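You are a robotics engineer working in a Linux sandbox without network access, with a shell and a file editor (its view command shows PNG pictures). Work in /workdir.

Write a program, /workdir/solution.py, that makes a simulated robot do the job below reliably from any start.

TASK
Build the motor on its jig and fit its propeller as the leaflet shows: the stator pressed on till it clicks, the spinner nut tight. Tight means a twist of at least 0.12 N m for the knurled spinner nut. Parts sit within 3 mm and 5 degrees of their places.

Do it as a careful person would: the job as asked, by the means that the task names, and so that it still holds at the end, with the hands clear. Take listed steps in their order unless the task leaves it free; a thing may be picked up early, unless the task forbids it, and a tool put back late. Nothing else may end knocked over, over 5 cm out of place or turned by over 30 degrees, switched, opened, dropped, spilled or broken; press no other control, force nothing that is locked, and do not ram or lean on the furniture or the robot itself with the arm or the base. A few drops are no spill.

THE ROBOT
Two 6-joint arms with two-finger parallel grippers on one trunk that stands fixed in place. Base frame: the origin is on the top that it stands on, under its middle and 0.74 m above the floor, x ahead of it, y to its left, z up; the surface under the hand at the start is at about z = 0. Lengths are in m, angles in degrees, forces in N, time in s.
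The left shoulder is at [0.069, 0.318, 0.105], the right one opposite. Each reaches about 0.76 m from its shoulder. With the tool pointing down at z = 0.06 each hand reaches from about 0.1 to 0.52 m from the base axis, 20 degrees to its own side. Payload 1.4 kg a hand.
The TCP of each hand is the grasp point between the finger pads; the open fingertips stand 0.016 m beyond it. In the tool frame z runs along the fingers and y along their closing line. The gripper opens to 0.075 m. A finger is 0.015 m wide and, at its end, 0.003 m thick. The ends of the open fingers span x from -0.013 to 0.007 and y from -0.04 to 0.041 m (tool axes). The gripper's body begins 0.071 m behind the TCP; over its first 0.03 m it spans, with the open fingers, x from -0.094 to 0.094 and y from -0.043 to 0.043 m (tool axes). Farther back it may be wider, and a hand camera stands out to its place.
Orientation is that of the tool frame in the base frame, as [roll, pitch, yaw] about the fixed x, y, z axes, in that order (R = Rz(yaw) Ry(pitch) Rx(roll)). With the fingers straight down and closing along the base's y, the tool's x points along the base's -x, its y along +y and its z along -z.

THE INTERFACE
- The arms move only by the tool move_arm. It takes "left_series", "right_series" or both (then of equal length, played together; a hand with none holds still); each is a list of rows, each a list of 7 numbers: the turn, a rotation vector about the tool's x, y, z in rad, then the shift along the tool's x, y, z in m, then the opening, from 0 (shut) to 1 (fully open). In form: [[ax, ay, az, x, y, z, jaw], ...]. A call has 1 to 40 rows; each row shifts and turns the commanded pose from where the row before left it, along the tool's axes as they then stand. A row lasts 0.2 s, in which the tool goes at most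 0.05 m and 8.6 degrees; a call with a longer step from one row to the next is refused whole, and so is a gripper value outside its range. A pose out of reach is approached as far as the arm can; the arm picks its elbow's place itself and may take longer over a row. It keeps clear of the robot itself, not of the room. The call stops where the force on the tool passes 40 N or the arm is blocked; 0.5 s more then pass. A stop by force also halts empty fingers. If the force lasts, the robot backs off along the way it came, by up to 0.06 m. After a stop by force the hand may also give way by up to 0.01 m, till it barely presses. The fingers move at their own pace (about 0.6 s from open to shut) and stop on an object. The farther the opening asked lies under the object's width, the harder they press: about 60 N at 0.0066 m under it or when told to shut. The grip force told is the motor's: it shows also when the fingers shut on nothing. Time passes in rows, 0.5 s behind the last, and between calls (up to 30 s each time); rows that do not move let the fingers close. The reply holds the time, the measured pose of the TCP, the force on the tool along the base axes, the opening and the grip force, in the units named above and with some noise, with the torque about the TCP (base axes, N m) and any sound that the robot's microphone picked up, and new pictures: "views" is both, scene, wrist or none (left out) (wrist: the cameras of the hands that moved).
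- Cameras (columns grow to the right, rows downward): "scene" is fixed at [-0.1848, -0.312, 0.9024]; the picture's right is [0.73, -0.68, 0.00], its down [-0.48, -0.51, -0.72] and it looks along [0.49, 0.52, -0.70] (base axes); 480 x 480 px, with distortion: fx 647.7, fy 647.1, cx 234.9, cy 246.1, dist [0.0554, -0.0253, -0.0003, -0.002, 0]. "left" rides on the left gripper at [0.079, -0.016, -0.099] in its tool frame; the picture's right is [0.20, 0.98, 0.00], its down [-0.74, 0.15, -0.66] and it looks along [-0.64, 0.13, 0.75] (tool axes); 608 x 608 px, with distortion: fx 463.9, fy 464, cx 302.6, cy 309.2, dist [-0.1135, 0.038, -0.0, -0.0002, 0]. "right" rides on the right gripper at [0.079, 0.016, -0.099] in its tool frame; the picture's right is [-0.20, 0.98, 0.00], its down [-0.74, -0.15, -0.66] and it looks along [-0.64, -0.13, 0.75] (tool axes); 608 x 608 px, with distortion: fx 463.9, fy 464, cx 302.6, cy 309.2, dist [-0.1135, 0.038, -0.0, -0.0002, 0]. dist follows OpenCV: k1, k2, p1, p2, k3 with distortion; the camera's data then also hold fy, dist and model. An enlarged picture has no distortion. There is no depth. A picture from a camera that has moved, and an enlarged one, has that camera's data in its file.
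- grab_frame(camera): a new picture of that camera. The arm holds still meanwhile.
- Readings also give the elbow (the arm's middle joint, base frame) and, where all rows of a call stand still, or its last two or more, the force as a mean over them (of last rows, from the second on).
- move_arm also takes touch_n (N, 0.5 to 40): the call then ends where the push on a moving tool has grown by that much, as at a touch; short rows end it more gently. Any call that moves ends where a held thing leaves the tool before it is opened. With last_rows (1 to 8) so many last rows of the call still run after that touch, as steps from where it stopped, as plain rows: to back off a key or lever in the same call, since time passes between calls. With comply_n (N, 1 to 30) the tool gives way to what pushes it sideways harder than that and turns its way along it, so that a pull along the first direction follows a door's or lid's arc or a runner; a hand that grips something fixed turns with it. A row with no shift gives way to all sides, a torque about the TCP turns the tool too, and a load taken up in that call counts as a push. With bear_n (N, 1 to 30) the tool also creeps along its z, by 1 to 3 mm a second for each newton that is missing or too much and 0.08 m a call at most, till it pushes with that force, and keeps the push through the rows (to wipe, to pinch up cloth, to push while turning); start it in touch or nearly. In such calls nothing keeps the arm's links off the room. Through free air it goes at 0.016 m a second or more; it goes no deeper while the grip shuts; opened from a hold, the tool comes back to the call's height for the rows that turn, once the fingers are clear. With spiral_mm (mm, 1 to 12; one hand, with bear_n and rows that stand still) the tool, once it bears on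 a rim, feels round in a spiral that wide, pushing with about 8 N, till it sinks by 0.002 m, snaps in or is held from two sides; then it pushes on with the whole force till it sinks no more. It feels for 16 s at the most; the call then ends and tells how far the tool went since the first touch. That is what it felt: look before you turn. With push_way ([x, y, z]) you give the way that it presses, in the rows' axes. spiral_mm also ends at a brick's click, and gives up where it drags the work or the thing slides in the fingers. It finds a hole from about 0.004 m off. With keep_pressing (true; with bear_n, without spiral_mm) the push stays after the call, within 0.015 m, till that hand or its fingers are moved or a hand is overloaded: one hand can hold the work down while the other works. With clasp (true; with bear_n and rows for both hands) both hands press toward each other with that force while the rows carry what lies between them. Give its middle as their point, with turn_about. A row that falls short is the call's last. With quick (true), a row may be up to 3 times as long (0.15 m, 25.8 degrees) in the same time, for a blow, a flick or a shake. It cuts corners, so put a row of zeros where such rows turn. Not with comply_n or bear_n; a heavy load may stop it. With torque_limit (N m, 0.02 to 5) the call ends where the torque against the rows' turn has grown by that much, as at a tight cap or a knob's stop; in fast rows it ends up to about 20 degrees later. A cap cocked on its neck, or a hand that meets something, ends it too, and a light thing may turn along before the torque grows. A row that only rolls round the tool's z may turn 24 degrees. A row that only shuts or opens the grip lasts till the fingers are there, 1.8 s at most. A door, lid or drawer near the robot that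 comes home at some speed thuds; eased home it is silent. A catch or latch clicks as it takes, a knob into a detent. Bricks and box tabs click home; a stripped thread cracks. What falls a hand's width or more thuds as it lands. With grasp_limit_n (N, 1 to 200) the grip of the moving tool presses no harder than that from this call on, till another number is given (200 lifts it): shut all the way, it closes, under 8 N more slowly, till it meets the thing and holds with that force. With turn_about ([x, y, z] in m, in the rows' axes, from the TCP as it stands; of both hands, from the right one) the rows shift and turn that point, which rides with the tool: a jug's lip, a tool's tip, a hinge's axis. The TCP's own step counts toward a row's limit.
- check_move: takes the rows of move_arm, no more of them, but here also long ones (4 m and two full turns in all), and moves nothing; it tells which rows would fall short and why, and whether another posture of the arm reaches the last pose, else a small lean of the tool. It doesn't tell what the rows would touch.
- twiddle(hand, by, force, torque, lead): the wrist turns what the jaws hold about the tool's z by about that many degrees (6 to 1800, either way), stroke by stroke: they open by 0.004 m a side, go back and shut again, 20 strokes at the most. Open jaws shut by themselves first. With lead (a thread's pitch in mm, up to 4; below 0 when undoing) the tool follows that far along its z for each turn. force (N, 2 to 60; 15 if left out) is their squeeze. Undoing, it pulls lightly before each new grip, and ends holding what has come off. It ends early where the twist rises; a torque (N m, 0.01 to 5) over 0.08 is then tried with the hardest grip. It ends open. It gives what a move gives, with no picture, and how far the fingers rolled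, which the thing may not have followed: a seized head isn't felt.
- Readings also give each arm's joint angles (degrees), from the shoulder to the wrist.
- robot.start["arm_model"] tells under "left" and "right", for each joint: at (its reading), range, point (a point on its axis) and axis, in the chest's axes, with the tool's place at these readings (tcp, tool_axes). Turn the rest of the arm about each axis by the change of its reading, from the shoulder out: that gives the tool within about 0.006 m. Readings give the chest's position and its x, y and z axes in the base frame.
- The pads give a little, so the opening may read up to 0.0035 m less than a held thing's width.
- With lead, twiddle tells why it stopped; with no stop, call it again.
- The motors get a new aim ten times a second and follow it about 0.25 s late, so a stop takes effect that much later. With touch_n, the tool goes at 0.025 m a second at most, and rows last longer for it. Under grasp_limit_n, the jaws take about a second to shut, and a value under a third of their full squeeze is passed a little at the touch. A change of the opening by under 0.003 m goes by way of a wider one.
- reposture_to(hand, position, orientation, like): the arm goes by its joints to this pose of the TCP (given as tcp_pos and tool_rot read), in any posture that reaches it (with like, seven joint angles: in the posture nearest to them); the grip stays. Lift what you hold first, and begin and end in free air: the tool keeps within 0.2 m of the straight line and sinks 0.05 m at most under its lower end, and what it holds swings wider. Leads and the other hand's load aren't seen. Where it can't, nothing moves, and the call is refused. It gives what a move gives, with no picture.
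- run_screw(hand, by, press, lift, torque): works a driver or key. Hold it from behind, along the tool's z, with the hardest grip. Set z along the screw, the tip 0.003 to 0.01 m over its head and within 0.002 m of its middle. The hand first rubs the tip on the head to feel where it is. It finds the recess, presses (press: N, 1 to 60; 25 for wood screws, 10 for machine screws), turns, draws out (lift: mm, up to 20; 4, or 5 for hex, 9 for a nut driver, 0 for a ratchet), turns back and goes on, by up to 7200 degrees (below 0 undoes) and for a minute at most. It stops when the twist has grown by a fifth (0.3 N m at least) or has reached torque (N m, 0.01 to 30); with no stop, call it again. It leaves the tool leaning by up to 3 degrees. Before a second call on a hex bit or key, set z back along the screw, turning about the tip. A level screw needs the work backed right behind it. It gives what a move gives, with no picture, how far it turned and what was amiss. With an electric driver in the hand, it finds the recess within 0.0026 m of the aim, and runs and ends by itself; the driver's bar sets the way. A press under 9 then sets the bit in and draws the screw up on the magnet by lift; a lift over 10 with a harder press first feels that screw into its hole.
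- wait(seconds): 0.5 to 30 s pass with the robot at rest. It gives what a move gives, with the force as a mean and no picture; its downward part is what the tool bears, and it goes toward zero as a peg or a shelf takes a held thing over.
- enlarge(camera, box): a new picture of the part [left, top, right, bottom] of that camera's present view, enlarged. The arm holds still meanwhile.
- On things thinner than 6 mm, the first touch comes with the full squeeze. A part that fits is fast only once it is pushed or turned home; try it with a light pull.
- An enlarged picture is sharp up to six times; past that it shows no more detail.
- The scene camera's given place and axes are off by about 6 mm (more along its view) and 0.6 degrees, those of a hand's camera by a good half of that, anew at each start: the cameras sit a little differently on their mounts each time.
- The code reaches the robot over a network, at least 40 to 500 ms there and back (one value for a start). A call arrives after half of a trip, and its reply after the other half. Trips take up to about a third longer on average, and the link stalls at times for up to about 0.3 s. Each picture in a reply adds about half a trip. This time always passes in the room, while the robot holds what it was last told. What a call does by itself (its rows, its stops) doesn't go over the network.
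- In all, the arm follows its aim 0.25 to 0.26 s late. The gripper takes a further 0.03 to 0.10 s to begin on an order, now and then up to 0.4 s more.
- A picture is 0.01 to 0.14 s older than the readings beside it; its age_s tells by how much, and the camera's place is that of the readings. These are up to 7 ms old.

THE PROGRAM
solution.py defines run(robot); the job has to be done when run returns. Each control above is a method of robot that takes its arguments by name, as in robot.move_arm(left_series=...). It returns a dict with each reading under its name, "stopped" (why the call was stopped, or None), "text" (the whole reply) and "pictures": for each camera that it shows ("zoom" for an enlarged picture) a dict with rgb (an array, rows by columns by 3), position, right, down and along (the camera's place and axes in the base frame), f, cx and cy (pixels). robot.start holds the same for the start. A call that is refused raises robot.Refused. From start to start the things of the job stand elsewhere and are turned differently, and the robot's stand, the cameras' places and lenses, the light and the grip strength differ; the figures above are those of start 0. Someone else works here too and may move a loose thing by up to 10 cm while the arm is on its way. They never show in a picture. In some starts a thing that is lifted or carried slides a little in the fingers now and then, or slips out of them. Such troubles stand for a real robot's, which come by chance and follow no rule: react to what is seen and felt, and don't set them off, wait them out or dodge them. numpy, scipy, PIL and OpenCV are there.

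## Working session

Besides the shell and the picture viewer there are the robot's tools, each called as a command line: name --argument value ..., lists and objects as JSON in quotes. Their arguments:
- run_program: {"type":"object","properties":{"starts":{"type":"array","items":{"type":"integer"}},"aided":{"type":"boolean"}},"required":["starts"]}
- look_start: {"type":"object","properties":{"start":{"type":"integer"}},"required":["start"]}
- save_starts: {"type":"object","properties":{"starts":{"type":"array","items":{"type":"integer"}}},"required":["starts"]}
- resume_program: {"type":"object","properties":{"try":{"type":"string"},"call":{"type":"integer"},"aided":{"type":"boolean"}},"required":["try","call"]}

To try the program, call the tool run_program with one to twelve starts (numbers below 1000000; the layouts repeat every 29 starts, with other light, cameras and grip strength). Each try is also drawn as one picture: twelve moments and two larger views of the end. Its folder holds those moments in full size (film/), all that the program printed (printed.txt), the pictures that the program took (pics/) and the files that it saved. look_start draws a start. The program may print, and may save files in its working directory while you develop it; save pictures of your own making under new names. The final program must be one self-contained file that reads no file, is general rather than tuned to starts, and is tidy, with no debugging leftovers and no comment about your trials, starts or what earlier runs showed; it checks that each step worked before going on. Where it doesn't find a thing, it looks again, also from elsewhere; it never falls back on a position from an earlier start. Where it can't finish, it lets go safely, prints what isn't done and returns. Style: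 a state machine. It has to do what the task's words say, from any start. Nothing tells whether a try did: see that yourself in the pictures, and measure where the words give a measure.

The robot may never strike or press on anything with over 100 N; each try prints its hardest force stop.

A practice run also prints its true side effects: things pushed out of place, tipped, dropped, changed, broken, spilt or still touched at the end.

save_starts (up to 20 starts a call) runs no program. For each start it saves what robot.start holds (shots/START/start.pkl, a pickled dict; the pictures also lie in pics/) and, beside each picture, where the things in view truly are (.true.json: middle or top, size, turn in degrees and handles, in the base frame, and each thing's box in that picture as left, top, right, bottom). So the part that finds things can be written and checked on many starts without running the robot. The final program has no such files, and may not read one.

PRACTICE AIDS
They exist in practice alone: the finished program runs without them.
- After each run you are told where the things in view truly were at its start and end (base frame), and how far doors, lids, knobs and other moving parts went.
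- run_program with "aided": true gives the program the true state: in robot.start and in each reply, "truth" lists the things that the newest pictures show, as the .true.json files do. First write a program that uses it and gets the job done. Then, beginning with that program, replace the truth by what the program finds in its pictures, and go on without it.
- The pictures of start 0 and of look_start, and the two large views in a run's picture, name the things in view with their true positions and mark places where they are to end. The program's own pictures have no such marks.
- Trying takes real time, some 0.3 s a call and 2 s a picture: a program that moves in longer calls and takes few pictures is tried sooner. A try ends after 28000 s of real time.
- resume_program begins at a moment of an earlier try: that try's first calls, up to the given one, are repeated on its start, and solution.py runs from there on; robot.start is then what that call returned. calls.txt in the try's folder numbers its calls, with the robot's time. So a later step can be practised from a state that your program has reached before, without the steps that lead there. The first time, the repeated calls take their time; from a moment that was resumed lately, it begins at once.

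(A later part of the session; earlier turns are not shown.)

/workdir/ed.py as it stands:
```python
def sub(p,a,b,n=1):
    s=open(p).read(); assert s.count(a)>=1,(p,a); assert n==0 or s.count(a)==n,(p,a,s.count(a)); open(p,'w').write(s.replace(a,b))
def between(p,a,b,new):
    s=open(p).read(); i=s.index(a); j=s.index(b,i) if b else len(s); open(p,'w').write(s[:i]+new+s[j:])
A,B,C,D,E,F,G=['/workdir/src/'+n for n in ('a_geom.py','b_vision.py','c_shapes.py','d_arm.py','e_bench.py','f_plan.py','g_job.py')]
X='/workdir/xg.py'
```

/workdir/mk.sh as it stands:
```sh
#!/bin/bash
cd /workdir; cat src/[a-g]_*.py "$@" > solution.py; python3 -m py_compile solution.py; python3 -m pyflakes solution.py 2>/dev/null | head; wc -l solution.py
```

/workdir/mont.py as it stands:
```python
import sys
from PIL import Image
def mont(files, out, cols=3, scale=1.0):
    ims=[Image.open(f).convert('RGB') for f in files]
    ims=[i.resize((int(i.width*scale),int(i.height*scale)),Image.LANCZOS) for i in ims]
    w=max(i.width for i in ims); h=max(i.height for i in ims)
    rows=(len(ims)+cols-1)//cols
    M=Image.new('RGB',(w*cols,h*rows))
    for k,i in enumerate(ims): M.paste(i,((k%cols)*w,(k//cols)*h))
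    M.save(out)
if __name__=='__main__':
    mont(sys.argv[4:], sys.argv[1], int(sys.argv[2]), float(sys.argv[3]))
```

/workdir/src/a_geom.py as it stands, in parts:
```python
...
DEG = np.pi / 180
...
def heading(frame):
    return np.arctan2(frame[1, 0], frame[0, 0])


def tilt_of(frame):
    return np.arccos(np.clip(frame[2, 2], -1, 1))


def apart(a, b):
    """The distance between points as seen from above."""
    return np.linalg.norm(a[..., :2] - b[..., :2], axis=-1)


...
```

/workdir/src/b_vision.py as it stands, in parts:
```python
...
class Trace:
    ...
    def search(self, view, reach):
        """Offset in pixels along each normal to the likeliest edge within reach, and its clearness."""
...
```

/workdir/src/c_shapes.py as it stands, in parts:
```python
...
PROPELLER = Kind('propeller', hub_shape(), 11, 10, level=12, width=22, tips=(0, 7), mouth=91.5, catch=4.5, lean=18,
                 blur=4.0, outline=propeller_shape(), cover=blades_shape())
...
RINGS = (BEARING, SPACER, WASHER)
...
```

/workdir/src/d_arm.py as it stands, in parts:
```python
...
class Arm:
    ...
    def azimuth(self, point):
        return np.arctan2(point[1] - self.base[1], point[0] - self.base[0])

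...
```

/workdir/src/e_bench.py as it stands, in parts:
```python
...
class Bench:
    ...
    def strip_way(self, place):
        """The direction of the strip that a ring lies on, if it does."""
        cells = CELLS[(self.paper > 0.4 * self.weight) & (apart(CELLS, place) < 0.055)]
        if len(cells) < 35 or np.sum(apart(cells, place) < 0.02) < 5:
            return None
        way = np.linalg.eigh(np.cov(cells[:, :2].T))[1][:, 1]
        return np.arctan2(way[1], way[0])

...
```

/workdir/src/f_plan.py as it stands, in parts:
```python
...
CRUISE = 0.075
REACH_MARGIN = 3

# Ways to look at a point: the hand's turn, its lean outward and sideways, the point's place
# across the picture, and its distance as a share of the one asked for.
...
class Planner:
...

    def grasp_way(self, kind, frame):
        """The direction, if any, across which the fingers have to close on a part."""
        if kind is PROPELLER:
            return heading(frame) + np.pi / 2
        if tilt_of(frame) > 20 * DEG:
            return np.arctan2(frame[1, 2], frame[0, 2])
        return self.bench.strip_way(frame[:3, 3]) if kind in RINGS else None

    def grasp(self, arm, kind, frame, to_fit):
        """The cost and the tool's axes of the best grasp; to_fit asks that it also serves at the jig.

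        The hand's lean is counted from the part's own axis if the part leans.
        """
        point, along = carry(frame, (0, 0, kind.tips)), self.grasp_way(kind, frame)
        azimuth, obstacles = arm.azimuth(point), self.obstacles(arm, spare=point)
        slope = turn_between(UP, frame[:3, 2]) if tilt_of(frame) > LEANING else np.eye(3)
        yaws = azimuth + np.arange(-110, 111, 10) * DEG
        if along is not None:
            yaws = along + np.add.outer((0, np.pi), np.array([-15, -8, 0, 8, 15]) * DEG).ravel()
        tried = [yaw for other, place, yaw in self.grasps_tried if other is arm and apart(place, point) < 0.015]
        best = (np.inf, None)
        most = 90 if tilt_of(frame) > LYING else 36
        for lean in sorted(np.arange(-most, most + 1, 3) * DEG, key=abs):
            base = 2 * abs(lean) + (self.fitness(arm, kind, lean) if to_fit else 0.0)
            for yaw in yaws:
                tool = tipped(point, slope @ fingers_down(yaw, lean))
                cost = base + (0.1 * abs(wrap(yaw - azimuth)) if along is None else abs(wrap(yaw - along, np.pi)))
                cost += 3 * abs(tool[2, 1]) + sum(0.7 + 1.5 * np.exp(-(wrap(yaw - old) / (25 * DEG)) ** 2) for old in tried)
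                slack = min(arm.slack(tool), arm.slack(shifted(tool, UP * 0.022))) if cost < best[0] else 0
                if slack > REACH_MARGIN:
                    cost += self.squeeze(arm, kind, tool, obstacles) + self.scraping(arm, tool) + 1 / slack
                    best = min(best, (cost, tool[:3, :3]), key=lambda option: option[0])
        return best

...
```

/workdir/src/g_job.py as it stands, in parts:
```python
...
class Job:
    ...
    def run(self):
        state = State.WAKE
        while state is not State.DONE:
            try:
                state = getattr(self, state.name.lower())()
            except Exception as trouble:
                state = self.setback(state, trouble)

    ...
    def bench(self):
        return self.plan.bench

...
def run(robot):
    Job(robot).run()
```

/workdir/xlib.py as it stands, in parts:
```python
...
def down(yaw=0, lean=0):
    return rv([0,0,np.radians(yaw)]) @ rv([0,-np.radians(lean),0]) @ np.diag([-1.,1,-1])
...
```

```bash
cd /workdir && for s in 158 100 42 13; do echo "== $s"; grep -E "SHUT|EASE|MISSED|!! T|grasp by|closed|offsets" runs/049_start$s/out.txt | cut -c1-230 | awk '!(/grasp by/ && p ~ /grasp by/) {print} {p=$0}'; done
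```

```text
== 158
  83.0    offsets [ 0.09  1.88 -3.01  2.36  1.38 -1.6 ] [ 1.4  -0.05 -1.99  0.23 -2.44 -2.62] [335.8  84.9  -0.2] [ 0.1 -0. ]
 229.8    grasp by left direct True roll -120 lean -9 skew 9 slope 0 strip -2.3873123832100687
 265.0    EASE [-0.1 -0.1  0.2]
 266.5    SHUT tips before [-0.2 -0.7  3.6] after [ 0.1 -0.8  3.8] lag [-0.4 -0.1 -3.6] F [4.0, -1.0, 0.3] [5.1, -1.4, 1.0] w 17.1 slope -0.1 lean -9.0
 266.5    closed [ 0.1 -0.4 19.6] w 17.1 50.6
 270.4    grasp by left direct True roll -117 lean -9 skew 9 slope 0 strip 0.8017791295560501
 310.3    EASE [-0.3 -0.1 -0.1]
 311.7    SHUT tips before [ 0.4 -0.9  3.5] after [ 0.5 -0.5  2.5] lag [ 2.4 -1.   6.4] F [1.0, 0.3, 0.1] [3.7, -0.7, 0.6] w 17.3 slope 1.1 lean -9.4
 311.7    closed [-0.1 -0.7 18.3] w 17.3 50.9
 315.7    grasp by left direct True roll -118 lean -9 skew 9 slope 0 strip 0.788811394509764
 350.0    EASE [-0.2 -0.2 -0.1]
 351.4    SHUT tips before [ 1.3 -1.2  3.4] after [ 0.4 -0.5  2.7] lag [-0.8 -0.3 -1.4] F [0.6, -0.3, 0.2] [3.9, -0.6, 1.6] w 17.3 slope -0.4 lean -9.0
 351.4    closed [-0.1 -0.6 18.5] w 17.3 50.7
 355.4    grasp by left direct True roll 56 lean 3 skew 3 slope 0 strip -2.358459205172714
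 405.0    EASE [-0.1  0.4  0. ]
 406.4    SHUT tips before [-0.2  2.8  2.8] after [1.  1.6 5.1] lag [-1.1  2.7 -6.6] F [2.4, -0.2, -0.2] [-0.7, 0.3, 0.1] w 17.5 slope -0.3 lean 3.1
 406.4    closed [ 2.1 -0.5 20.8] w 17.5 50.9
 410.3    grasp by left direct True roll 57 lean 3 skew 3 slope 0 strip 0.7917498874921074
 443.1    EASE [-1.3  0.5  0. ]
 444.7    SHUT tips before [-1.1  3.4  3.5] after [0.4 2.8 5.9] lag [0.2 2.2 3.6] F [-3.0, 0.0, -1.1] [-0.4, 0.8, -0.8] w 0.0 slope -0.4 lean 3.3
 444.7    MISSED w 0.0 part in tool before [ 2.4 -1.8 19.2] after [ 2.6 -1.7 21.6]
 444.7 !! T the fingers did not close on the bearing
 448.8    grasp by left direct True roll -116 lean 0 skew 0 slope 0 strip -2.3634287679530503
 474.4    EASE [-0.5  0.5  0.1]
 475.8    SHUT tips before [-0.4  0.   3. ] after [-1.3 -0.2  2.4] lag [-0.2  0.   1. ] F [-3.7, 0.6, -0.7] [-4.2, 0.2, 0.3] w 17.3 slope -0.2 lean 0.2
 475.8    closed [ 0.9  0.9 18.2] w 17.3 51.3
== 100
  62.5    offsets [ 0.19  2.01 -2.94  2.42  1.43 -1.53] [ 1.36 -0.37 -1.65  0.22 -2.41 -2.7 ] [336.   85.   -0.2] [0. 0.]
  87.1    grasp by left direct False roll -116 lean -12 skew 12 slope 0 strip 0.8282891795423565
 111.5    EASE [-0.6  0.2 -0.4]
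 112.6    SHUT tips before [-1.5  0.   2.2] after [-1.3 -0.5  4.3] lag [-1.6  0.3 -2.4] F [0.3, -0.7, -0.7] [4.7, -1.4, 1.4] w 17.3 slope 0.1 lean -8.9
 112.6    closed [ 0.5  0.9 20.2] w 17.3 50.7
 115.3    grasp by left direct True roll -117 lean -9 skew 8 slope 0 strip 0.8110644807441548
 136.1    EASE [-0.8  0.2 -0.3]
 137.3    SHUT tips before [-2.1 -0.2  3.6] after [-0.3 -0.7  6. ] lag [-2.2 -0.6 -8.8] F [-1.1, 0.9, -1.0] [-0.8, 0.2, -1.0] w 0.0 slope -0.3 lean -8.8
 137.3    MISSED w 0.0 part in tool before [ 0.5  0.9 19.7] after [-0.1 -0.  21.9]
 137.3 !! T the fingers did not close on the bearing
 140.2    grasp by left direct True roll -119 lean -9 skew 8 slope 0 strip -2.370498725917579
 160.1    SHUT tips before [-1.8  0.3  3.1] after [-1.2 -1.4  1.1] lag [-0.9 -0.3 -9.2] F [7.7, -0.7, 0.9] [-1.7, -0.5, 0.7] w 17.2 slope -0.7 lean -8.8
 160.1    closed [ 1.6  0.3 17.1] w 17.2 51.6
 162.7    grasp by left direct True roll 57 lean 3 skew 3 slope 0 strip 0.7943767973169407
 185.9    EASE [-0.1  0.5  0.1]
 186.9    SHUT tips before [1.4 2.4 3.7] after [1.5 2.2 4. ] lag [ 0.1  0.8 -4.2] F [1.5, 0.6, -1.2] [3.4, -0.4, 1.5] w 17.5 slope 0.2 lean 3.1
 186.9    closed [ 2.9 -0.4 19.6] w 17.5 51.4
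 189.6    grasp by left direct True roll 58 lean 3 skew 3 slope 0 strip 0.8148998437545133
 240.1    EASE [-1.1 -0.  -0.9]
 241.1    SHUT tips before [-1.   3.3  2.6] after [1.5 1.9 2.9] lag [-0.7  4.3 -4.2] F [-2.7, 0.6, -1.7] [4.6, -1.2, 0.8] w 17.3 slope -0.1 lean 3.9
 241.1    closed [ 2.6 -0.2 18.5] w 17.3 51.5
 243.7    grasp by left direct True roll -114 lean 0 skew 0 slope 0 strip 0.8086931391618006
 262.1    EASE [-0.7  0.4 -0.6]
 263.1    SHUT tips before [-1.5 -0.3  2.1] after [-0.8 -0.8  1.7] lag [-1.1 -0.4 -4.1] F [-1.9, 1.1, 0.0] [0.9, 0.3, 0.7] w 17.6 slope 0.0 lean -0.2
 263.1    closed [ 1.1  0.2 17.4] w 17.6 51.3
== 42
  58.3    offsets [ 0.11  1.92 -3.09  2.55  1.41 -1.58] [ 1.46  0.08 -1.68  0.23 -2.59 -2.35] [335.8  85.2  -0.3] [ 0. -0.]
  80.9    grasp by left direct False roll 40 lean 21 skew 21 slope 0 strip -2.480422456197921
 135.9    EASE [-0.7 -0.1  1. ]
 136.9    SHUT tips before [-1.6  0.1  5. ] after [-0.2  0.8  7.2] lag [-3.1  0.9 -2.8] F [-5.2, 1.2, -1.0] [-4.4, 2.2, 0.1] w 0.2 slope -1.4 lean -8.5
 136.9    MISSED w 0.2 part in tool before [-0.3  0.9 19.7] after [-1.6  0.7 22.9]
 136.9 !! T the fingers did not close on the bearing
 140.4    grasp by left direct True roll -119 lean -9 skew 8 slope 0 strip -2.3619833243515824
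 169.3    EASE [0.1 0.  1.2]
 170.3    SHUT tips before [-1.1 -1.2  5. ] after [-1.2 -1.5  5. ] lag [ 0.5 -3.9 -5.3] F [2.8, -0.3, -0.2] [-0.2, 0.1, 0.7] w 17.2 slope -0.3 lean -8.9
 170.3    closed [ 1.2  0.2 21. ] w 17.2 50.8
 172.9    grasp by left direct True roll -120 lean -9 skew 9 slope 0 strip -2.3765585970870844
 192.9    EASE [-0.9 -0.   0.5]
 193.9    SHUT tips before [-2.1 -0.6  4.3] after [-6.6  2.2  9.1] lag [-1.9 -0.3 -7.9] F [-1.9, 0.1, -1.9] [-0.4, -0.1, 0.4] w 5.3 slope -1.7 lean -5.9
 193.9    MISSED w 5.3 part in tool before [ 0.8  0.8 19.7] after [ 0.7  7.1 24.8]
 193.9 !! T the fingers did not close on the bearing
 196.6    grasp by left direct True roll 56 lean 3 skew 3 slope 0 strip 0.7857868212663676
 213.9    EASE [-1.2  0.1  0.3]
 214.9    SHUT tips before [-3.   1.4  2.6] after [ 2.3 -1.   8.2] lag [-2.6 -0.1 -5.6] F [-0.2, 0.2, -0.3] [1.6, 0.4, -0.4] w 0.0 slope -0.6 lean 3.1
 214.9    MISSED w 0.0 part in tool before [-0.2 -2.2 18.1] after [ 1.3  2.4 23.9]
 214.9 !! T the fingers did not close on the bearing
 217.6    grasp by left direct True roll 55 lean 3 skew 3 slope 0 strip -2.370304941838528
 232.4    EASE [-0.1  0.3  0. ]
 233.4    SHUT tips before [-1.7  0.9  2.9] after [-0.6  0.2  2.9] lag [-1.7  0.2 -9.3] F [1.7, -0.2, -0.1] [1.1, 0.4, -0.6] w 17.7 slope 0.4 lean 2.6
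 233.4    closed [-0.2 -0.6 18.7] w 17.7 50.9
 235.9    grasp by left direct True roll -115 lean 0 skew 0 slope 0 strip 0.7971429953501161
 252.7    EASE [-0.7  0.4 -0.1]
 253.7    SHUT tips before [-0.8  0.4  2.8] after [-0.1 -0.5  3.2] lag [-0.6  0.4 -2.1] F [-0.9, 0.2, 0.9] [-1.1, 0.4, 0.2] w 17.2 slope -0.1 lean -0.3
 253.7    closed [ 0.5 -0.2 19. ] w 17.2 51.2
== 13
  64.9    offsets [ 0.03  2.   -2.93  2.42  1.48 -1.86] [ 1.38 -0.14 -1.74  0.26 -2.56 -2.55] [335.6  84.4  -0.2] [0. 0.]
 171.3    grasp by left direct True roll -119 lean -9 skew 9 slope 0 strip -2.3631577638418784
 194.4    EASE [-0.6 -0.9 -0.9]
 195.4    SHUT tips before [-0.6 -1.1  2.8] after [-0.7 -1.1  2.7] lag [-0.5 -1.3 -4.5] F [-2.2, 1.0, 0.3] [0.2, 1.1, 0.2] w 17.3 slope -0.4 lean -8.6
 195.4    closed [ 0.9 -0.  18.7] w 17.3 51.1
 198.2    grasp by left direct True roll -120 lean -9 skew 9 slope 0 strip -2.3760394706986503
 240.6    EASE [-0.8 -0.8 -0.3]
 241.7    SHUT tips before [-0.9 -1.5  2.2] after [-0.2 -1.3  2.5] lag [-1.9 -1.9 -5.3] F [-1.9, 0.2, 0.0] [2.1, -0.9, 0.3] w 17.5 slope -0.0 lean -9.0
 241.7    closed [ 0.8 -0.4 18.4] w 17.5 50.5
 244.6    grasp by left direct True roll -119 lean -9 skew 9 slope 0 strip -2.3729702178869423
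 293.1    EASE [-0.8 -0.2  0. ]
 294.3    SHUT tips before [ 0.8 -0.7  3.4] after [-0.3  1.3  9.5] lag [ 1.  -1.3  5.9] F [-1.1, 0.4, -1.5] [-3.3, 0.8, 0.2] w 0.0 slope 0.7 lean -9.8
 294.3    MISSED w 0.0 part in tool before [-0.9 -1.8 19. ] after [-2.4  0.8 25. ]
 294.3 !! T the fingers did not close on the bearing
 297.3    grasp by left direct True roll 57 lean 3 skew 3 slope 0 strip 0.7880997184522297
 318.2    EASE [ 0.  -0.1  0.4]
 319.3    SHUT tips before [0.2 1.3 3.3] after [0.3 0.9 4.3] lag [-0.1  1.1 -0.8] F [4.9, -1.2, 0.6] [-0.9, 1.0, 0.4] w 17.3 slope -0.1 lean 3.0
 319.3    closed [ 1.1 -0.3 20.1] w 17.3 51.7
 322.1    grasp by left direct True roll 58 lean 3 skew 3 slope 0 strip 0.815841547426863
 348.2    EASE [-0.8  0.2  0.4]
 349.2    SHUT tips before [0.3 2.6 2.9] after [0.7 2.1 2.5] lag [ 1.6  3.  -2. ] F [-0.9, 0.8, -1.0] [-4.1, 1.3, 0.1] w 17.8 slope 0.1 lean 3.1
 349.2    closed [ 2.1 -1.  18.2] w 17.8 51.0
 352.1    grasp by left direct True roll -113 lean 0 skew 0 slope 0 strip 0.8193062945775413
 372.4    EASE [-0.   0.3  0.2]
 373.5    SHUT tips before [0.5 0.6 2.6] after [0.4 0.6 2.2] lag [-0.1 -0.2 -2.5] F [-0.6, -0.3, 0.1] [-0.5, 0.0, -0.3] w 17.5 slope 0.0 lean 0.0
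 373.5    closed [-0.7  0.1 18. ] w 17.5 51.3
```

```bash
cd /workdir && python - <<'EOF'
import re,subprocess
files=[]
for s in (158,100,42,13):
    L=open(f'runs/049_start{s}/out.txt').read().split('\n'); last=None
    for l in L:
        m=re.search(r'#(\d+) ',l)
        if m: last=int(m.group(1))
        if 'MISSED' in l: files+= [f'runs/049_start{s}/s{last:03d}.jpg',f'runs/049_start{s}/s{last+1:03d}.jpg']
print(files)
subprocess.run(['python','mont.py','m.png','4','0.62',*files])
EOF
grep -n "def bearing_shape" -A10 src/c_shapes.py; grep -n "def strip_way" -A22 src/e_bench.py; grep -n "def fingertips" -A16 src/c_shapes.py; sed -n 488,525p src/g_job.py
```

```text
['runs/049_start158/s056.jpg', 'runs/049_start158/s057.jpg', 'runs/049_start100/s024.jpg', 'runs/049_start100/s025.jpg', 'runs/049_start42/s020.jpg', 'runs/049_start42/s021.jpg', 'runs/049_start42/s032.jpg', 'runs/049_start42/s033.jpg', 'runs/049_start42/s038.jpg', 'runs/049_start42/s039.jpg', 'runs/049_start13/s039.jpg', 'runs/049_start13/s040.jpg']
99:def bearing_shape():
100-    shape = Shape(0.6).circle(7.94, 5.85, WARM).circle(5.37, 5.85, -WARM)
101-    shape.circle(9.14, 6.25, side=FAR).circle(9.42, 0.58, side=NEAR).flank((9.42, 0.6), (9.42, 5.4))
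102-    return shape.band('seal', 0.5, 6.7, 6).band('mat', 0.2, 32, -5).solid(Barrel(9.2, 0, 5.6, 3.8))
103-
104-
105-def spacer_shape():
106-    shape = Shape(0.6).circle(9.39, 7.61, YELLOW, side=FAR).circle(9.39, 0.3, YELLOW, side=NEAR)
107-    shape.circle(6.49, 7.61, side=NEAR).flank((9.29, 0.6), (9.29, 7.3), YELLOW)
108-    return shape.band('brass', 0.5, 7.8, 8).band('backdrop', 0.5, 16, 4).band('mat', 0.2, 32, -5).solid(Barrel(9.1, 0, 7.4, 6.7))
109-
120:    def strip_way(self, place):
121-        """The direction of the strip that a ring lies on, if it does."""
122-        cells = CELLS[(self.paper > 0.4 * self.weight) & (apart(CELLS, place) < 0.055)]
123-        if len(cells) < 35 or np.sum(apart(cells, place) < 0.02) < 5:
124-            return None
125-        way = np.linalg.eigh(np.cov(cells[:, :2].T))[1][:, 1]
126-        return np.arctan2(way[1], way[0])
127-
128-    def coverage(self, view, plain):
129-        """How well a view shows each of the coarse cells."""
130-        sight = view.eye - COARSE
131-        distance = np.linalg.norm(sight, axis=1)
132-        shown = view.sample(plain, view.project(COARSE)) & view.shows(view.project(COARSE), 28)
133-        shown &= (sight @ view.frame[:3, 2] < -0.5 * distance) & (distance < 0.62)
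134-        shown[shown] = ~(self.behind_leaflet(COARSE[shown], view.eye) | MAST.hides(COARSE[shown], view.eye))
135-        return shown * np.clip((0.66 - distance) / 0.2, 0, 1)
136-
137-    # -- the leaflet
138-
139-    def behind_leaflet(self, points, eye):
140-        return self.leaflet.hides(points, eye) if self.leaflet else np.zeros(len(points), bool)
141-
142-    def find_leaflet(self, jig):
4:def fingertips():
5-    """The outline of the fully open fingertips, in the tool's frame."""
6-    shape = Shape(0.4)
7-    for side in (-1, 1):
8-        inward = np.array([0.0, -side, 0.0])
9-        for start, end, outward, weight in (
10-                ((4.25, 0.0, 14.7), (-4.05, 0.0, 14.7), inward, 2),
11-                ((-7.05, 0.0, 13.06), (-20.98, 0.05, -2.3), inward, 1),
12-                ((5.57, 3.18, 12.7), (5.5, 6.06, -3.3), -inward, 1),
13-                ((5.05, 0.15, 14.7), (5.05, 0.75, 14.7), UP, 5),
14-                ((5.25, 1.3, 15.2), (5.25, 1.9, 15.2), UP, 5)):
15-            ends = [(x, side * (37.5 + y), z) for x, y, z in (start, end)]
16-            shape.line(*ends, -LIGHT, outward, weight)
17-    return shape
18-
19-
20-@lru_cache(maxsize=None)
    def tap_in(self, axis, yaw):
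        """Set the part on the mouth again and again, correcting by sight, till it slips in."""
        arm, kind = self.builder, self.builder.held
        force = 0.012 if kind is BELL else 0.005 if kind in (BEARING, SPACER, NUT) else 0.007

        def goal(height):
            point = carry(axis, (0, 0, kind.mouth + height))
            tool = holding(arm.hold, point, yaw, axis[:3, 2])
            twist = wrap(heading(axis) - heading(tool @ arm.hold), np.pi / 2) if kind is FOOT else 0.0
            return swung(tool, point, UP * twist)

        arm.settle(goal(0.008))
        miss = goal(0.003)[:3, 3] - arm.tool[:3, 3]
        arm.tap(miss, 0.006, 0.006 - miss[2])
        axis, part = self.compare()
        press = force + np.clip(arm.tool[2, 3] - arm.aim[2, 3], -0.002, 0.002)
        lift, drop, gain = 0.006, 0.006 + part[2, 3] - kind.mouth + force, 0.8
        for attempt in range(12):
            twist = -wrap(heading(part), np.pi / 2) if kind is FOOT else 0.0
            arm.tap(-gain * axis[:3, :2] @ part[:2, 3], lift, drop, 0.7 * twist)
            axis, part = self.compare()
            if 1.2 * MM < kind.mouth - part[2, 3] < kind.catch:
                arm.push(-UP * 0.003)
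                axis, part = self.compare()
            borne = arm.tool[2, 3] - arm.aim[2, 3] > press - force + 0.0025
            if kind is PROPELLER and borne and kind.mouth - part[2, 3] < kind.catch:
                part = at_height(part, kind.mouth, (inverse(axis) @ arm.tool @ arm.mount)[:3, 3])
            depth, aside = kind.mouth - part[2, 3], np.hypot(*part[:2, 3])
            if kind is NUT and max(aside - 0.7 * MM, -depth - 2 * MM) < 0.3 * MM * attempt:
                return
            if kind is not NUT and depth > kind.catch and aside < 0.003:
                return
            if np.linalg.norm(arm.tool[:3, 3] - arm.aim[:3, 3]) > force + 0.015:
                break
            lift, gain = force + 0.008, 0.7
            drop = lift + np.clip(press - (arm.tool[2, 3] - arm.aim[2, 3]) - depth, -0.004, 0.004)
        raise Trouble(f'the {kind.name} does not slip on')
```

View /workdir/m.png

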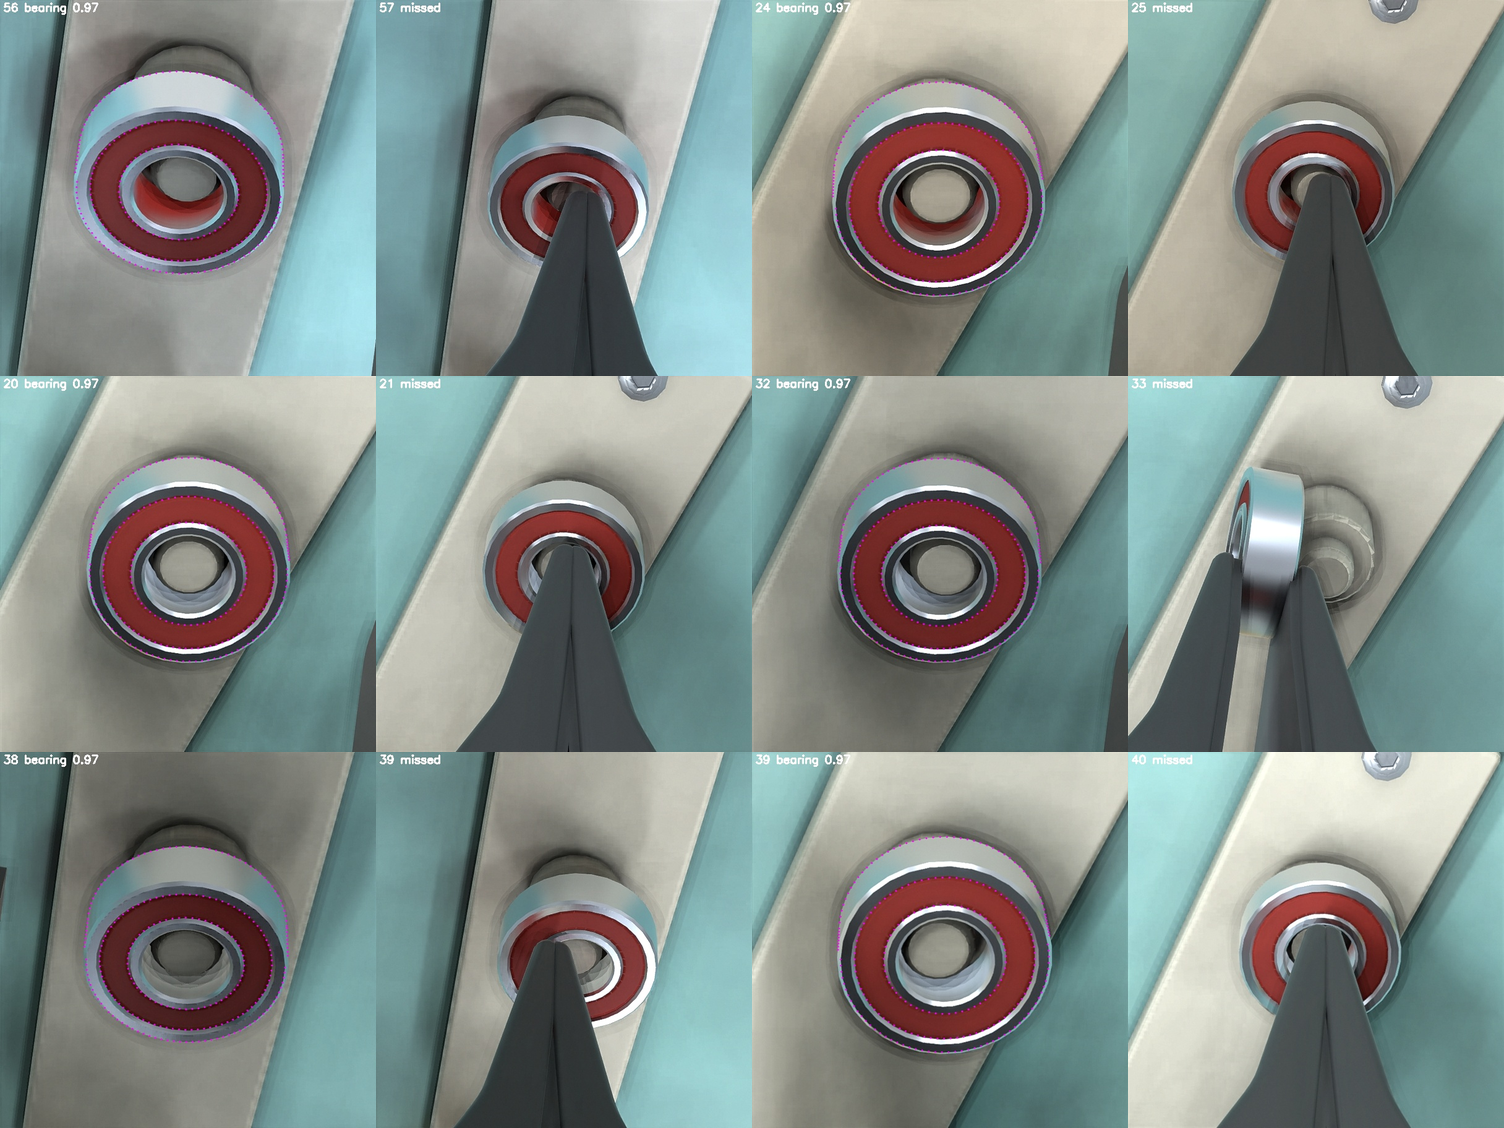

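```bash
cd /workdir && python - <<'EOF'
exec(open('ed.py').read())
sub(F,'''    def grasp_way(self, kind, frame):
        """The direction, if any, across which the fingers have to close on a part."""
        if kind is PROPELLER:
            return heading(frame) + np.pi / 2
        if tilt_of(frame) > 20 * DEG:
            return np.arctan2(frame[1, 2], frame[0, 2])
        return self.bench.strip_way(frame[:3, 3]) if kind in RINGS else None
''','''    def grasp_way(self, arm, kind, frame):
        """The direction, if any, across which the fingers have to close on a part.

        A ring on its peg pushes the hand aside as the fingers shut, and an outstretched arm
        that is pushed along its length gives way up or down.
        """
        place = frame[:3, 3]
        if kind is PROPELLER:
            return heading(frame) + np.pi / 2
        if tilt_of(frame) > 20 * DEG:
            return np.arctan2(frame[1, 2], frame[0, 2])
        if kind in RINGS and place[2] > kind.level and apart(place, arm.base) > OUTSTRETCHED:
            return arm.azimuth(place)
        return self.bench.strip_way(place) if kind in RINGS else None
''')
sub(F,"self.grasp_way(kind, frame)","self.grasp_way(arm, kind, frame)")
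sub(F,"REACH_MARGIN = 3\n","REACH_MARGIN = 3\nOUTSTRETCHED = 0.42\n")
EOF
grep -n "grasp_way" src/*.py; ./mk.sh xm.py
```

```text
src/f_plan.py:210:    def grasp_way(self, arm, kind, frame):
src/f_plan.py:230:        point, along = carry(frame, (0, 0, kind.tips)), self.grasp_way(arm, kind, frame)
2688 solution.py
```

run_program --starts '[158,100,42,13,97]' --aided true

```text
start 158: the program ran to its end; ended at 426 s after 223 calls; force stops 0; side effects: none; picture: runs/050_start158/film.png
truly, at the start (base frame, m): motor foot middle [0.417, 0.4, 0.014], turned 135.0 degrees; ball bearing middle [0.588, 0.279, 0.017], turned -135.0 degrees; ball bearing middle [0.514, 0.206, 0.017], turned -135.0 degrees; brass spacer middle [0.551, 0.243, 0.018], turned -135.0 degrees; rotor bell middle [0.392, 0.171, 0.027], turned -44.0 degrees; black propeller middle [0.19, -0.147, 0.019], turned -135.0 degrees; red washer middle [0.477, 0.169, 0.017], turned -135.0 degrees; copper wound stator middle [0.323, 0.223, 0.007], turned 34.0 degrees; leaflet middle [0.432, -0.164, 0.133], turned -122.0 degrees
truly, at the end (base frame, m): motor foot middle [0.417, 0.4, 0.014], turned 135.0 degrees; ball bearing middle [0.588, 0.28, 0.017], turned -138.0 degrees; ball bearing middle [0.515, 0.205, 0.017], turned -145.0 degrees; brass spacer middle [0.551, 0.243, 0.018], turned -135.0 degrees; rotor bell middle [0.392, 0.171, 0.027], turned -44.0 degrees; black propeller middle [0.19, -0.147, 0.019], turned -135.0 degrees; red washer middle [0.477, 0.169, 0.017], turned -135.0 degrees; copper wound stator middle [0.323, 0.223, 0.007], turned 34.0 degrees; sticky notes middle [0.239, -0.479, 0.005], turned -123.0 degrees; leaflet middle [0.432,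 -0.164, 0.133], turned -122.0 degrees; ear defenders middle [0.882, 0.221, 0.041], turned -115.0 degrees

start 100: the program ran to its end; ended at 236 s after 183 calls; force stops 0; side effects: none; picture: runs/050_start100/film.png
truly, at the start (base frame, m): motor foot middle [0.417, 0.4, 0.014], turned 135.0 degrees; ball bearing middle [0.588, 0.279, 0.017], turned -135.0 degrees; ball bearing middle [0.514, 0.206, 0.017], turned -135.0 degrees; brass spacer middle [0.551, 0.243, 0.018], turned -135.0 degrees; rotor bell middle [0.392, 0.171, 0.027], turned -44.0 degrees; black propeller middle [0.19, -0.147, 0.019], turned -135.0 degrees; red washer middle [0.477, 0.169, 0.017], turned -135.0 degrees; copper wound stator middle [0.323, 0.223, 0.007], turned 34.0 degrees; knurled spinner nut middle [0.1, 0.07, 0.013], turned 116.0 degrees; leaflet middle [0.432, -0.164, 0.133], turned -122.0 degrees; sticky notes middle [0.239, -0.479, 0.005], turned -123.0 degrees
truly, at the end (base frame, m): motor foot middle [0.417, 0.4, 0.014], turned 135.0 degrees; ball bearing middle [0.588, 0.277, 0.019], turned -132.0 degrees; ball bearing middle [0.514, 0.206, 0.017], turned -152.0 degrees; brass spacer middle [0.551, 0.243, 0.018], turned -135.0 degrees; rotor bell middle [0.392, 0.171, 0.027], turned -44.0 degrees; black propeller middle [0.19, -0.147, 0.019], turned -135.0 degrees; red washer middle [0.477, 0.169, 0.017], turned -135.0 degrees; copper wound stator middle [0.323, 0.223, 0.007], turned 34.0 degrees; leaflet middle [0.432, -0.164, 0.133], turned -122.0 degrees; ear defenders middle [0.882, 0.221, 0.041], turned -115.0 degrees

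start 42: the program ran to its end; ended at 225 s after 177 calls; force stops 0; side effects: none; picture: runs/050_start42/film.png
truly, at the start (base frame, m): motor foot middle [0.417, 0.4, 0.014], turned 135.0 degrees; ball bearing middle [0.588, 0.279, 0.017], turned -135.0 degrees; ball bearing middle [0.514, 0.206, 0.017], turned -135.0 degrees; brass spacer middle [0.551, 0.243, 0.018], turned -135.0 degrees; rotor bell middle [0.392, 0.171, 0.027], turned -44.0 degrees; black propeller middle [0.19, -0.147, 0.019], turned -135.0 degrees; red washer middle [0.477, 0.169, 0.017], turned -135.0 degrees; copper wound stator middle [0.323, 0.223, 0.007], turned 34.0 degrees; knurled spinner nut middle [0.1, 0.07, 0.013], turned 116.0 degrees; leaflet middle [0.432, -0.164, 0.133], turned -122.0 degrees; sticky notes middle [0.239, -0.479, 0.005], turned -123.0 degrees
truly, at the end (base frame, m): motor foot middle [0.417, 0.4, 0.014], turned 135.0 degrees; ball bearing middle [0.588, 0.28, 0.017], turned -136.0 degrees; ball bearing middle [0.514, 0.206, 0.017], turned -125.0 degrees; brass spacer middle [0.551, 0.243, 0.018], turned -135.0 degrees; rotor bell middle [0.392, 0.171, 0.027], turned -44.0 degrees; black propeller middle [0.19, -0.147, 0.019], turned -135.0 degrees; red washer middle [0.477, 0.169, 0.017], turned -135.0 degrees; copper wound stator middle [0.323, 0.223, 0.007], turned 34.0 degrees; knurled spinner nut middle [0.1, 0.07, 0.013], turned 116.0 degrees; sticky notes middle [0.239, -0.479, 0.005], turned -123.0 degrees; ear defenders middle [0.882, 0.221, 0.041], turned -115.0 degrees; leaflet middle [0.432, -0.164, 0.133], turned -122.0 degrees

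start 13: the program ran to its end; ended at 294 s after 196 calls; force stops 0; side effects: none; picture: runs/050_start13/film.png
truly, at the start (base frame, m): motor foot middle [0.417, 0.4, 0.014], turned 135.0 degrees; ball bearing middle [0.588, 0.279, 0.017], turned -135.0 degrees; ball bearing middle [0.514, 0.206, 0.017], turned -135.0 degrees; brass spacer middle [0.551, 0.243, 0.018], turned -135.0 degrees; rotor bell middle [0.392, 0.171, 0.027], turned -44.0 degrees; black propeller middle [0.19, -0.147, 0.019], turned -135.0 degrees; red washer middle [0.477, 0.169, 0.017], turned -135.0 degrees; copper wound stator middle [0.323, 0.223, 0.007], turned 34.0 degrees; knurled spinner nut middle [0.1, 0.07, 0.013], turned 116.0 degrees; leaflet middle [0.432, -0.164, 0.133], turned -122.0 degrees; sticky notes middle [0.239, -0.479, 0.005], turned -123.0 degrees
truly, at the end (base frame, m): motor foot middle [0.417, 0.4, 0.014], turned 135.0 degrees; ball bearing middle [0.567, 0.3, 0.003], turned -147.0 degrees; ball bearing middle [0.515, 0.206, 0.017], turned -145.0 degrees; brass spacer middle [0.551, 0.243, 0.018], turned -135.0 degrees; rotor bell middle [0.392, 0.171, 0.027], turned -44.0 degrees; black propeller middle [0.19, -0.147, 0.019], turned -135.0 degrees; red washer middle [0.477, 0.169, 0.017], turned -135.0 degrees; copper wound stator middle [0.323, 0.223, 0.007], turned 34.0 degrees; leaflet middle [0.432, -0.164, 0.133], turned -122.0 degrees; ear defenders middle [0.882, 0.221, 0.041], turned -115.0 degrees

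start 97: the program ran to its end; ended at 323 s after 224 calls; force stops 0; side effects: none; picture: runs/050_start97/film.png
truly, at the start (base frame, m): motor foot middle [0.28, -0.027, 0.014], turned 20.0 degrees; ball bearing middle [0.368, 0.163, 0.017], turned -90.0 degrees; ball bearing middle [0.368, 0.059, 0.017], turned -90.0 degrees; brass spacer middle [0.367, 0.095, 0.014], turned -90.0 degrees; rotor bell middle [0.168, -0.14, 0.027], turned 116.0 degrees; black propeller middle [0.388, -0.42, 0.019], turned -90.0 degrees; red washer middle [0.368, 0.007, 0.017], turned -90.0 degrees; copper wound stator middle [0.16, -0.026, 0.007], turned -10.0 degrees; knurled spinner nut middle [0.164, -0.494, 0.013], turned 50.0 degrees; leaflet middle [0.554, -0.186, 0.133], turned -81.0 degrees; ear defenders middle [0.618, 0.33, 0.041], turned -70.0 degrees; sticky notes middle [0.658, -0.62, 0.005], turned -78.0 degrees
truly, at the end (base frame, m): motor foot middle [0.28, -0.027, 0.014], turned 20.0 degrees; ball bearing middle [0.369, 0.163, 0.017], turned -90.0 degrees; ball bearing middle [0.369, 0.059, 0.017], turned -85.0 degrees; brass spacer middle [0.367, 0.095, 0.014], turned -90.0 degrees; rotor bell middle [0.168, -0.14, 0.027], turned 116.0 degrees; black propeller middle [0.388, -0.42, 0.019], turned -90.0 degrees; red washer middle [0.368, 0.007, 0.017], turned -90.0 degrees; copper wound stator middle [0.16, -0.026, 0.007], turned -10.0 degrees; leaflet middle [0.554, -0.186, 0.133], turned -81.0 degrees
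```

```bash
cd /workdir && for s in 158 100 42 13 97; do echo "== $s"; grep -E "SHUT|MISSED|!! T|grasp by" runs/050_start$s/out.txt | cut -c1-200 | tac | awk '!(/grasp by/ && p ~ /grasp by/) {print} {p=$0}' | tac; done
```

```text
== 158
 239.1    grasp by left direct False roll 0 lean 18 skew 18 slope 0 strip -2.362438183684082
 260.2    SHUT tips before [0.9 1.1 3.5] after [1.5 1.3 4.9] lag [0.8 0.5 1. ] F [2.3, 0.7, -0.3] [3.3, 0.5, -0.5] w 17.0 slope -0.0 lean 18.4
 267.3    grasp by left direct False roll 0 lean 18 skew 18 slope 0 strip -2.3818484650892247
 286.5    SHUT tips before [ 1.3 -0.5  4.6] after [1.1 0.4 4.4] lag [ 1.1 -0.8 -0.9] F [9.0, 0.2, 0.7] [2.4, -0.1, 0.3] w 17.2 slope -0.0 lean 18.0
 293.6    grasp by left direct False roll 15 lean 18 skew 18 slope 0 strip 0.7987737554511783
 331.2    SHUT tips before [-1.  -0.4  2.6] after [-0.2 -0.5  7.2] lag [-1.  -0.7 -6. ] F [-0.4, 0.7, -1.3] [-2.5, 0.0, -0.7] w 0.2 slope 0.4 lean 17.7
 331.2    MISSED w 0.2 part in tool before [ 0.   0.3 18.7] after [ 1.8  0.5 22.8]
 331.2 !! T the fingers did not close on the bearing
 340.4    grasp by left direct True roll 0 lean 6 skew 6 slope 0 strip 0.8017895759585336
 357.8    SHUT tips before [0.2 0.  2.2] after [-0.8  0.5  3.9] lag [-0.3 -0.6 -0.1] F [0.1, 0.5, -0.4] [-2.6, 1.0, 0.2] w 17.6 slope 0.1 lean 6.0
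 364.7    grasp by left direct True roll 0 lean 6 skew 6 slope 0 strip 0.7971703824105411
 381.1    SHUT tips before [-0.2  0.5  3.8] after [0.3 0.3 3.6] lag [-0.1  0.5 -2.3] F [2.4, -0.3, -0.8] [2.9, -0.6, 0.4] w 17.1 slope 0.0 lean 5.5
 388.1    grasp by left direct True roll 15 lean 6 skew 6 slope 0 strip -2.3608315651829628
 421.6    SHUT tips before [0.5 1.4 3.5] after [0.  1.3 5.7] lag [ 0.8  1.  -3.8] F [-3.1, 1.6, -0.8] [-0.1, 0.4, -0.2] w 0.1 slope -0.1 lean 5.6
 421.6    MISSED w 0.1 part in tool before [ 1.3 -1.4 19.5] after [ 0.7 -1.3 21.4]
 421.6 !! T the fingers did not close on the bearing
== 100
  91.6    grasp by left direct False roll 0 lean 18 skew 18 slope 0 strip 0.8335090120191956
 105.0    SHUT tips before [-2.  -0.2  4.4] after [-0.7  0.4  9.9] lag [-1.9 -0.1 -5.6] F [-5.0, 0.2, -1.5] [3.1, 0.2, 0.0] w 0.2 slope 0.1 lean 18.2
 105.0    MISSED w 0.2 part in tool before [ 0.5  0.1 19.2] after [ 2.4 -0.3 25.5]
 105.0 !! T the fingers did not close on the bearing
 110.2    grasp by left direct False roll 0 lean 18 skew 18 slope 0 strip 0.7974180601286842
 134.9    SHUT tips before [-1.   3.3  7.5] after [-1.8  3.4  7.4] lag [ 0.8  3.9 -2.7] F [-7.0, -0.3, -1.2] [-5.9, 0.4, -1.7] w 0.0 slope 0.1 lean 15.3
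 134.9    MISSED w 0.0 part in tool before [ 0.1 -2.9 19.7] after [ 0.1 -3.3 23.4]
 134.9 !! T the fingers did not close on the bearing
 141.4    grasp by left direct True roll -112 lean -26 skew 0 slope 0 strip 0.8107083142449534
 160.3    SHUT tips before [ 1.2 -0.4  3. ] after [ 1.6 -1.   2.2] lag [ 0.7 -0.4  3.4] F [-2.4, 1.7, -0.6] [2.6, 0.2, 0.8] w 17.3 slope 0.6 lean -26.3
 169.4    grasp by left direct True roll 0 lean 6 skew 6 slope 0 strip 0.8032108324066032
 182.3    SHUT tips before [-1.  -0.3  3.4] after [-1.  -0.3  3.4] lag [-2.4 -0.  -6.1] F [1.4, 0.2, -0.8] [2.8, 0.6, 0.2] w 17.6 slope 0.1 lean 5.2
 187.3    grasp by left direct True roll 0 lean 6 skew 6 slope 0 strip 0.8136362196349919
 214.6    SHUT tips before [0.3 0.6 3. ] after [-0.7  1.7  4.4] lag [-0.2  0.7 -3.2] F [0.1, -0.2, -0.1] [1.0, -0.5, 0.6] w 17.4 slope -0.0 lean 5.2
 219.5    grasp by left direct True roll 15 lean 6 skew 6 slope 0 strip 0.8184946650302538
 232.8    SHUT tips before [0.7 1.1 2.6] after [0.7 0.7 2.7] lag [-0.6  0.9 -5.5] F [-1.2, 0.5, 0.8] [-1.5, 0.6, 0.5] w 17.7 slope 0.1 lean 5.5
== 42
  90.6    grasp by left direct False roll 0 lean 18 skew 18 slope 0 strip 0.7986294431586735
 103.6    SHUT tips before [-2.   0.7  3.7] after [-2.   0.5  3.9] lag [-2.1 -0.3 -1.3] F [-0.2, -0.5, -0.9] [-0.3, 0.5, 0.8] w 17.2 slope -0.1 lean 18.0
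 108.3    grasp by left direct False roll 0 lean 18 skew 18 slope 0 strip -2.372150311071646
 118.2    SHUT tips before [-1.9  0.5  3.6] after [-1.3  0.4  7.8] lag [-1.3  0.2 -8.7] F [3.7, -0.1, 0.4] [-3.4, -0.3, -1.0] w 0.2 slope 0.0 lean 17.4
 118.2    MISSED w 0.2 part in tool before [-0.7 -0.4 19.8] after [ 1.1 -0.2 23.7]
 118.2 !! T the fingers did not close on the bearing
 122.9    grasp by left direct False roll 15 lean 18 skew 18 slope 0 strip -2.378181617943536
 168.0    SHUT tips before [-2.4 -0.8  3.9] after [ 0.  -0.8 10.7] lag [ 0.1 -2.7 -6.1] F [-3.6, 0.6, -2.1] [-5.9, 0.0, -1.3] w 0.1 slope 0.1 lean 17.2
 168.0    MISSED w 0.1 part in tool before [-0.9  0.8 19.4] after [ 3.   0.9 26.1]
 168.0 !! T the fingers did not close on the bearing
 175.0    grasp by left direct True roll 0 lean 6 skew 6 slope 0 strip 0.8128173839651012
 192.3    SHUT tips before [-0.5  2.3  3.1] after [-1.1  0.9  3.5] lag [ 0.5  2.1 -0.8] F [2.8, -0.5, 0.2] [3.3, -1.1, -1.3] w 17.9 slope -0.2 lean 6.5
 197.1    grasp by left direct True roll 0 lean 6 skew 6 slope 0 strip 0.8064947914296329
 206.6    SHUT tips before [1.6 0.6 3.4] after [0.5 1.  6.3] lag [ 1.8  0.8 -3.2] F [3.8, -0.3, -0.2] [-1.7, 1.4, -1.9] w 0.0 slope -0.0 lean 5.9
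 206.6    MISSED w 0.0 part in tool before [ 1.8 -0.6 18. ] after [ 0.9 -1.  22.1]
 206.6 !! T the fingers did not close on the bearing
 211.2    grasp by left direct True roll 15 lean 6 skew 6 slope 0 strip 0.806862126947004
 222.0    SHUT tips before [-1.1  1.   4.4] after [-1.2  5.   7.8] lag [-1.   0.5 -5.7] F [3.4, -1.2, -0.9] [4.0, -0.6, 0.3] w 0.0 slope 0.8 lean 5.7
 222.0    MISSED w 0.0 part in tool before [-0.7 -0.9 19.4] after [-0.2 -5.1 23.6]
 222.0 !! T the fingers did not close on the bearing
== 13
 165.8    grasp by left direct False roll 0 lean 18 skew 18 slope 0 strip -2.3776481408464623
 178.9    SHUT tips before [-0.1  0.3  4.1] after [-0.4  0.4  4. ] lag [-0.3  0.3 -1.8] F [3.2, 0.3, -0.6] [-1.3, -0.6, 0.3] w 17.1 slope 0.1 lean 17.9
 184.9    grasp by left direct False roll 0 lean 18 skew 18 slope 0 strip -2.383424290887385
 196.4    SHUT tips before [-0.6  0.2  3.6] after [-1.5  0.8  2.5] lag [ 0.1 -1.1 -7.5] F [10.3, 0.1, 1.5] [5.5, 0.2, 0.1] w 17.3 slope -0.0 lean 17.1
 203.2    grasp by left direct False roll 15 lean 18 skew 18 slope 0 strip -2.3687781258761484
 220.2    SHUT tips before [-0.8 -1.   4.5] after [-0.3 -2.7 11.9] lag [-0.9 -0.7 -4.3] F [-0.3, 0.0, -0.8] [0.7, -0.7, 1.4] w 0.4 slope -0.5 lean 18.5
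 220.2    MISSED w 0.4 part in tool before [ 0.6  0.6 19.9] after [ 2.8  2.8 27.3]
 220.2 !! T the fingers did not close on the bearing
 227.3    grasp by left direct True roll 0 lean 6 skew 6 slope 0 strip 0.8113717256241403
 243.0    SHUT tips before [2.  3.2 3.3] after [2.2 1.1 3. ] lag [-1.3  1.7 -1.5] F [-3.0, 1.0, -1.4] [3.5, -0.7, 0.1] w 17.2 slope -0.3 lean 5.9
 249.5    grasp by left direct True roll 0 lean 6 skew 6 slope 0 strip 0.8114187606240938
 260.6    SHUT tips before [-0.2 -0.2  3.4] after [-1.2  0.1  3.3] lag [-0.4 -0.7 -3.4] F [2.7, -1.3, 0.3] [3.3, -0.4, -0.1] w 17.3 slope 0.0 lean 5.7
 265.6    grasp by left direct True roll 15 lean 6 skew 6 slope 0 strip 0.8241416740263187
 290.7    SHUT tips before [1.  0.2 2.8] after [0.4 0.3 2.6] lag [ 3.1 -0.5  2.3] F [5.0, -0.5, 0.5] [2.8, 0.0, -0.9] w 17.7 slope -0.2 lean 6.6
== 97
 162.2    grasp by left direct False roll -65 lean 0 skew 0 slope 0 strip 1.5910736716757343
 175.3    SHUT tips before [ 0.1 -1.6  2.5] after [ 0.3 -1.1  2.4] lag [ 0.3 -1.3  0.7] F [1.6, -0.9, 0.1] [-0.7, -0.3, 0.0] w 17.7 slope 0.1 lean 0.1
 181.2    grasp by left direct False roll -67 lean 0 skew 0 slope 0 strip 1.5649669119431722
 193.2    SHUT tips before [-0.1  0.2  2.8] after [-0.2  0.5  2.7] lag [ 0.3 -0.2 -0.5] F [-0.6, 0.8, 0.4] [-1.8, 0.7, 0.5] w 17.5 slope -0.1 lean -0.1
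 199.1    grasp by left direct False roll 115 lean 0 skew 0 slope 0 strip 1.6014042598429954
 218.6    SHUT tips before [0.9 0.  3.5] after [0.7 0.  3.3] lag [ 1.1  0.  -0.9] F [0.5, 1.0, 0.9] [1.1, -0.8, 1.6] w 17.9 slope -0.2 lean -0.1
 231.7    grasp by right direct True roll 0 lean 9 skew 9 slope 0 strip 1.5819040878267427
 269.5    SHUT tips before [ 0.8 -1.4  1.8] after [ 0.6 -1.   3.7] lag [ 1.1 -0.3 -6.2] F [-0.4, -0.2, -0.3] [-2.4, -2.9, 0.2] w 17.4 slope 0.0 lean 8.5
 275.4    grasp by right direct True roll 0 lean 9 skew 9 slope 0 strip 1.578684914753435
 287.8    SHUT tips before [0.3 1.1 3.2] after [0.6 1.  3.9] lag [0.3 0.7 1.8] F [2.2, 3.1, -0.5] [3.3, 3.7, -0.3] w 17.4 slope 0.1 lean 9.5
 300.9    grasp by left direct False roll -50 lean 0 skew 0 slope 0 strip 1.6081708379827737
 320.5    SHUT tips before [1.1 1.1 3. ] after [1.  1.2 2.7] lag [ 1.9  0.  -1.6] F [0.1, 0.2, 0.9] [1.3, -1.9, 1.3] w 17.7 slope -0.0 lean -0.0
```

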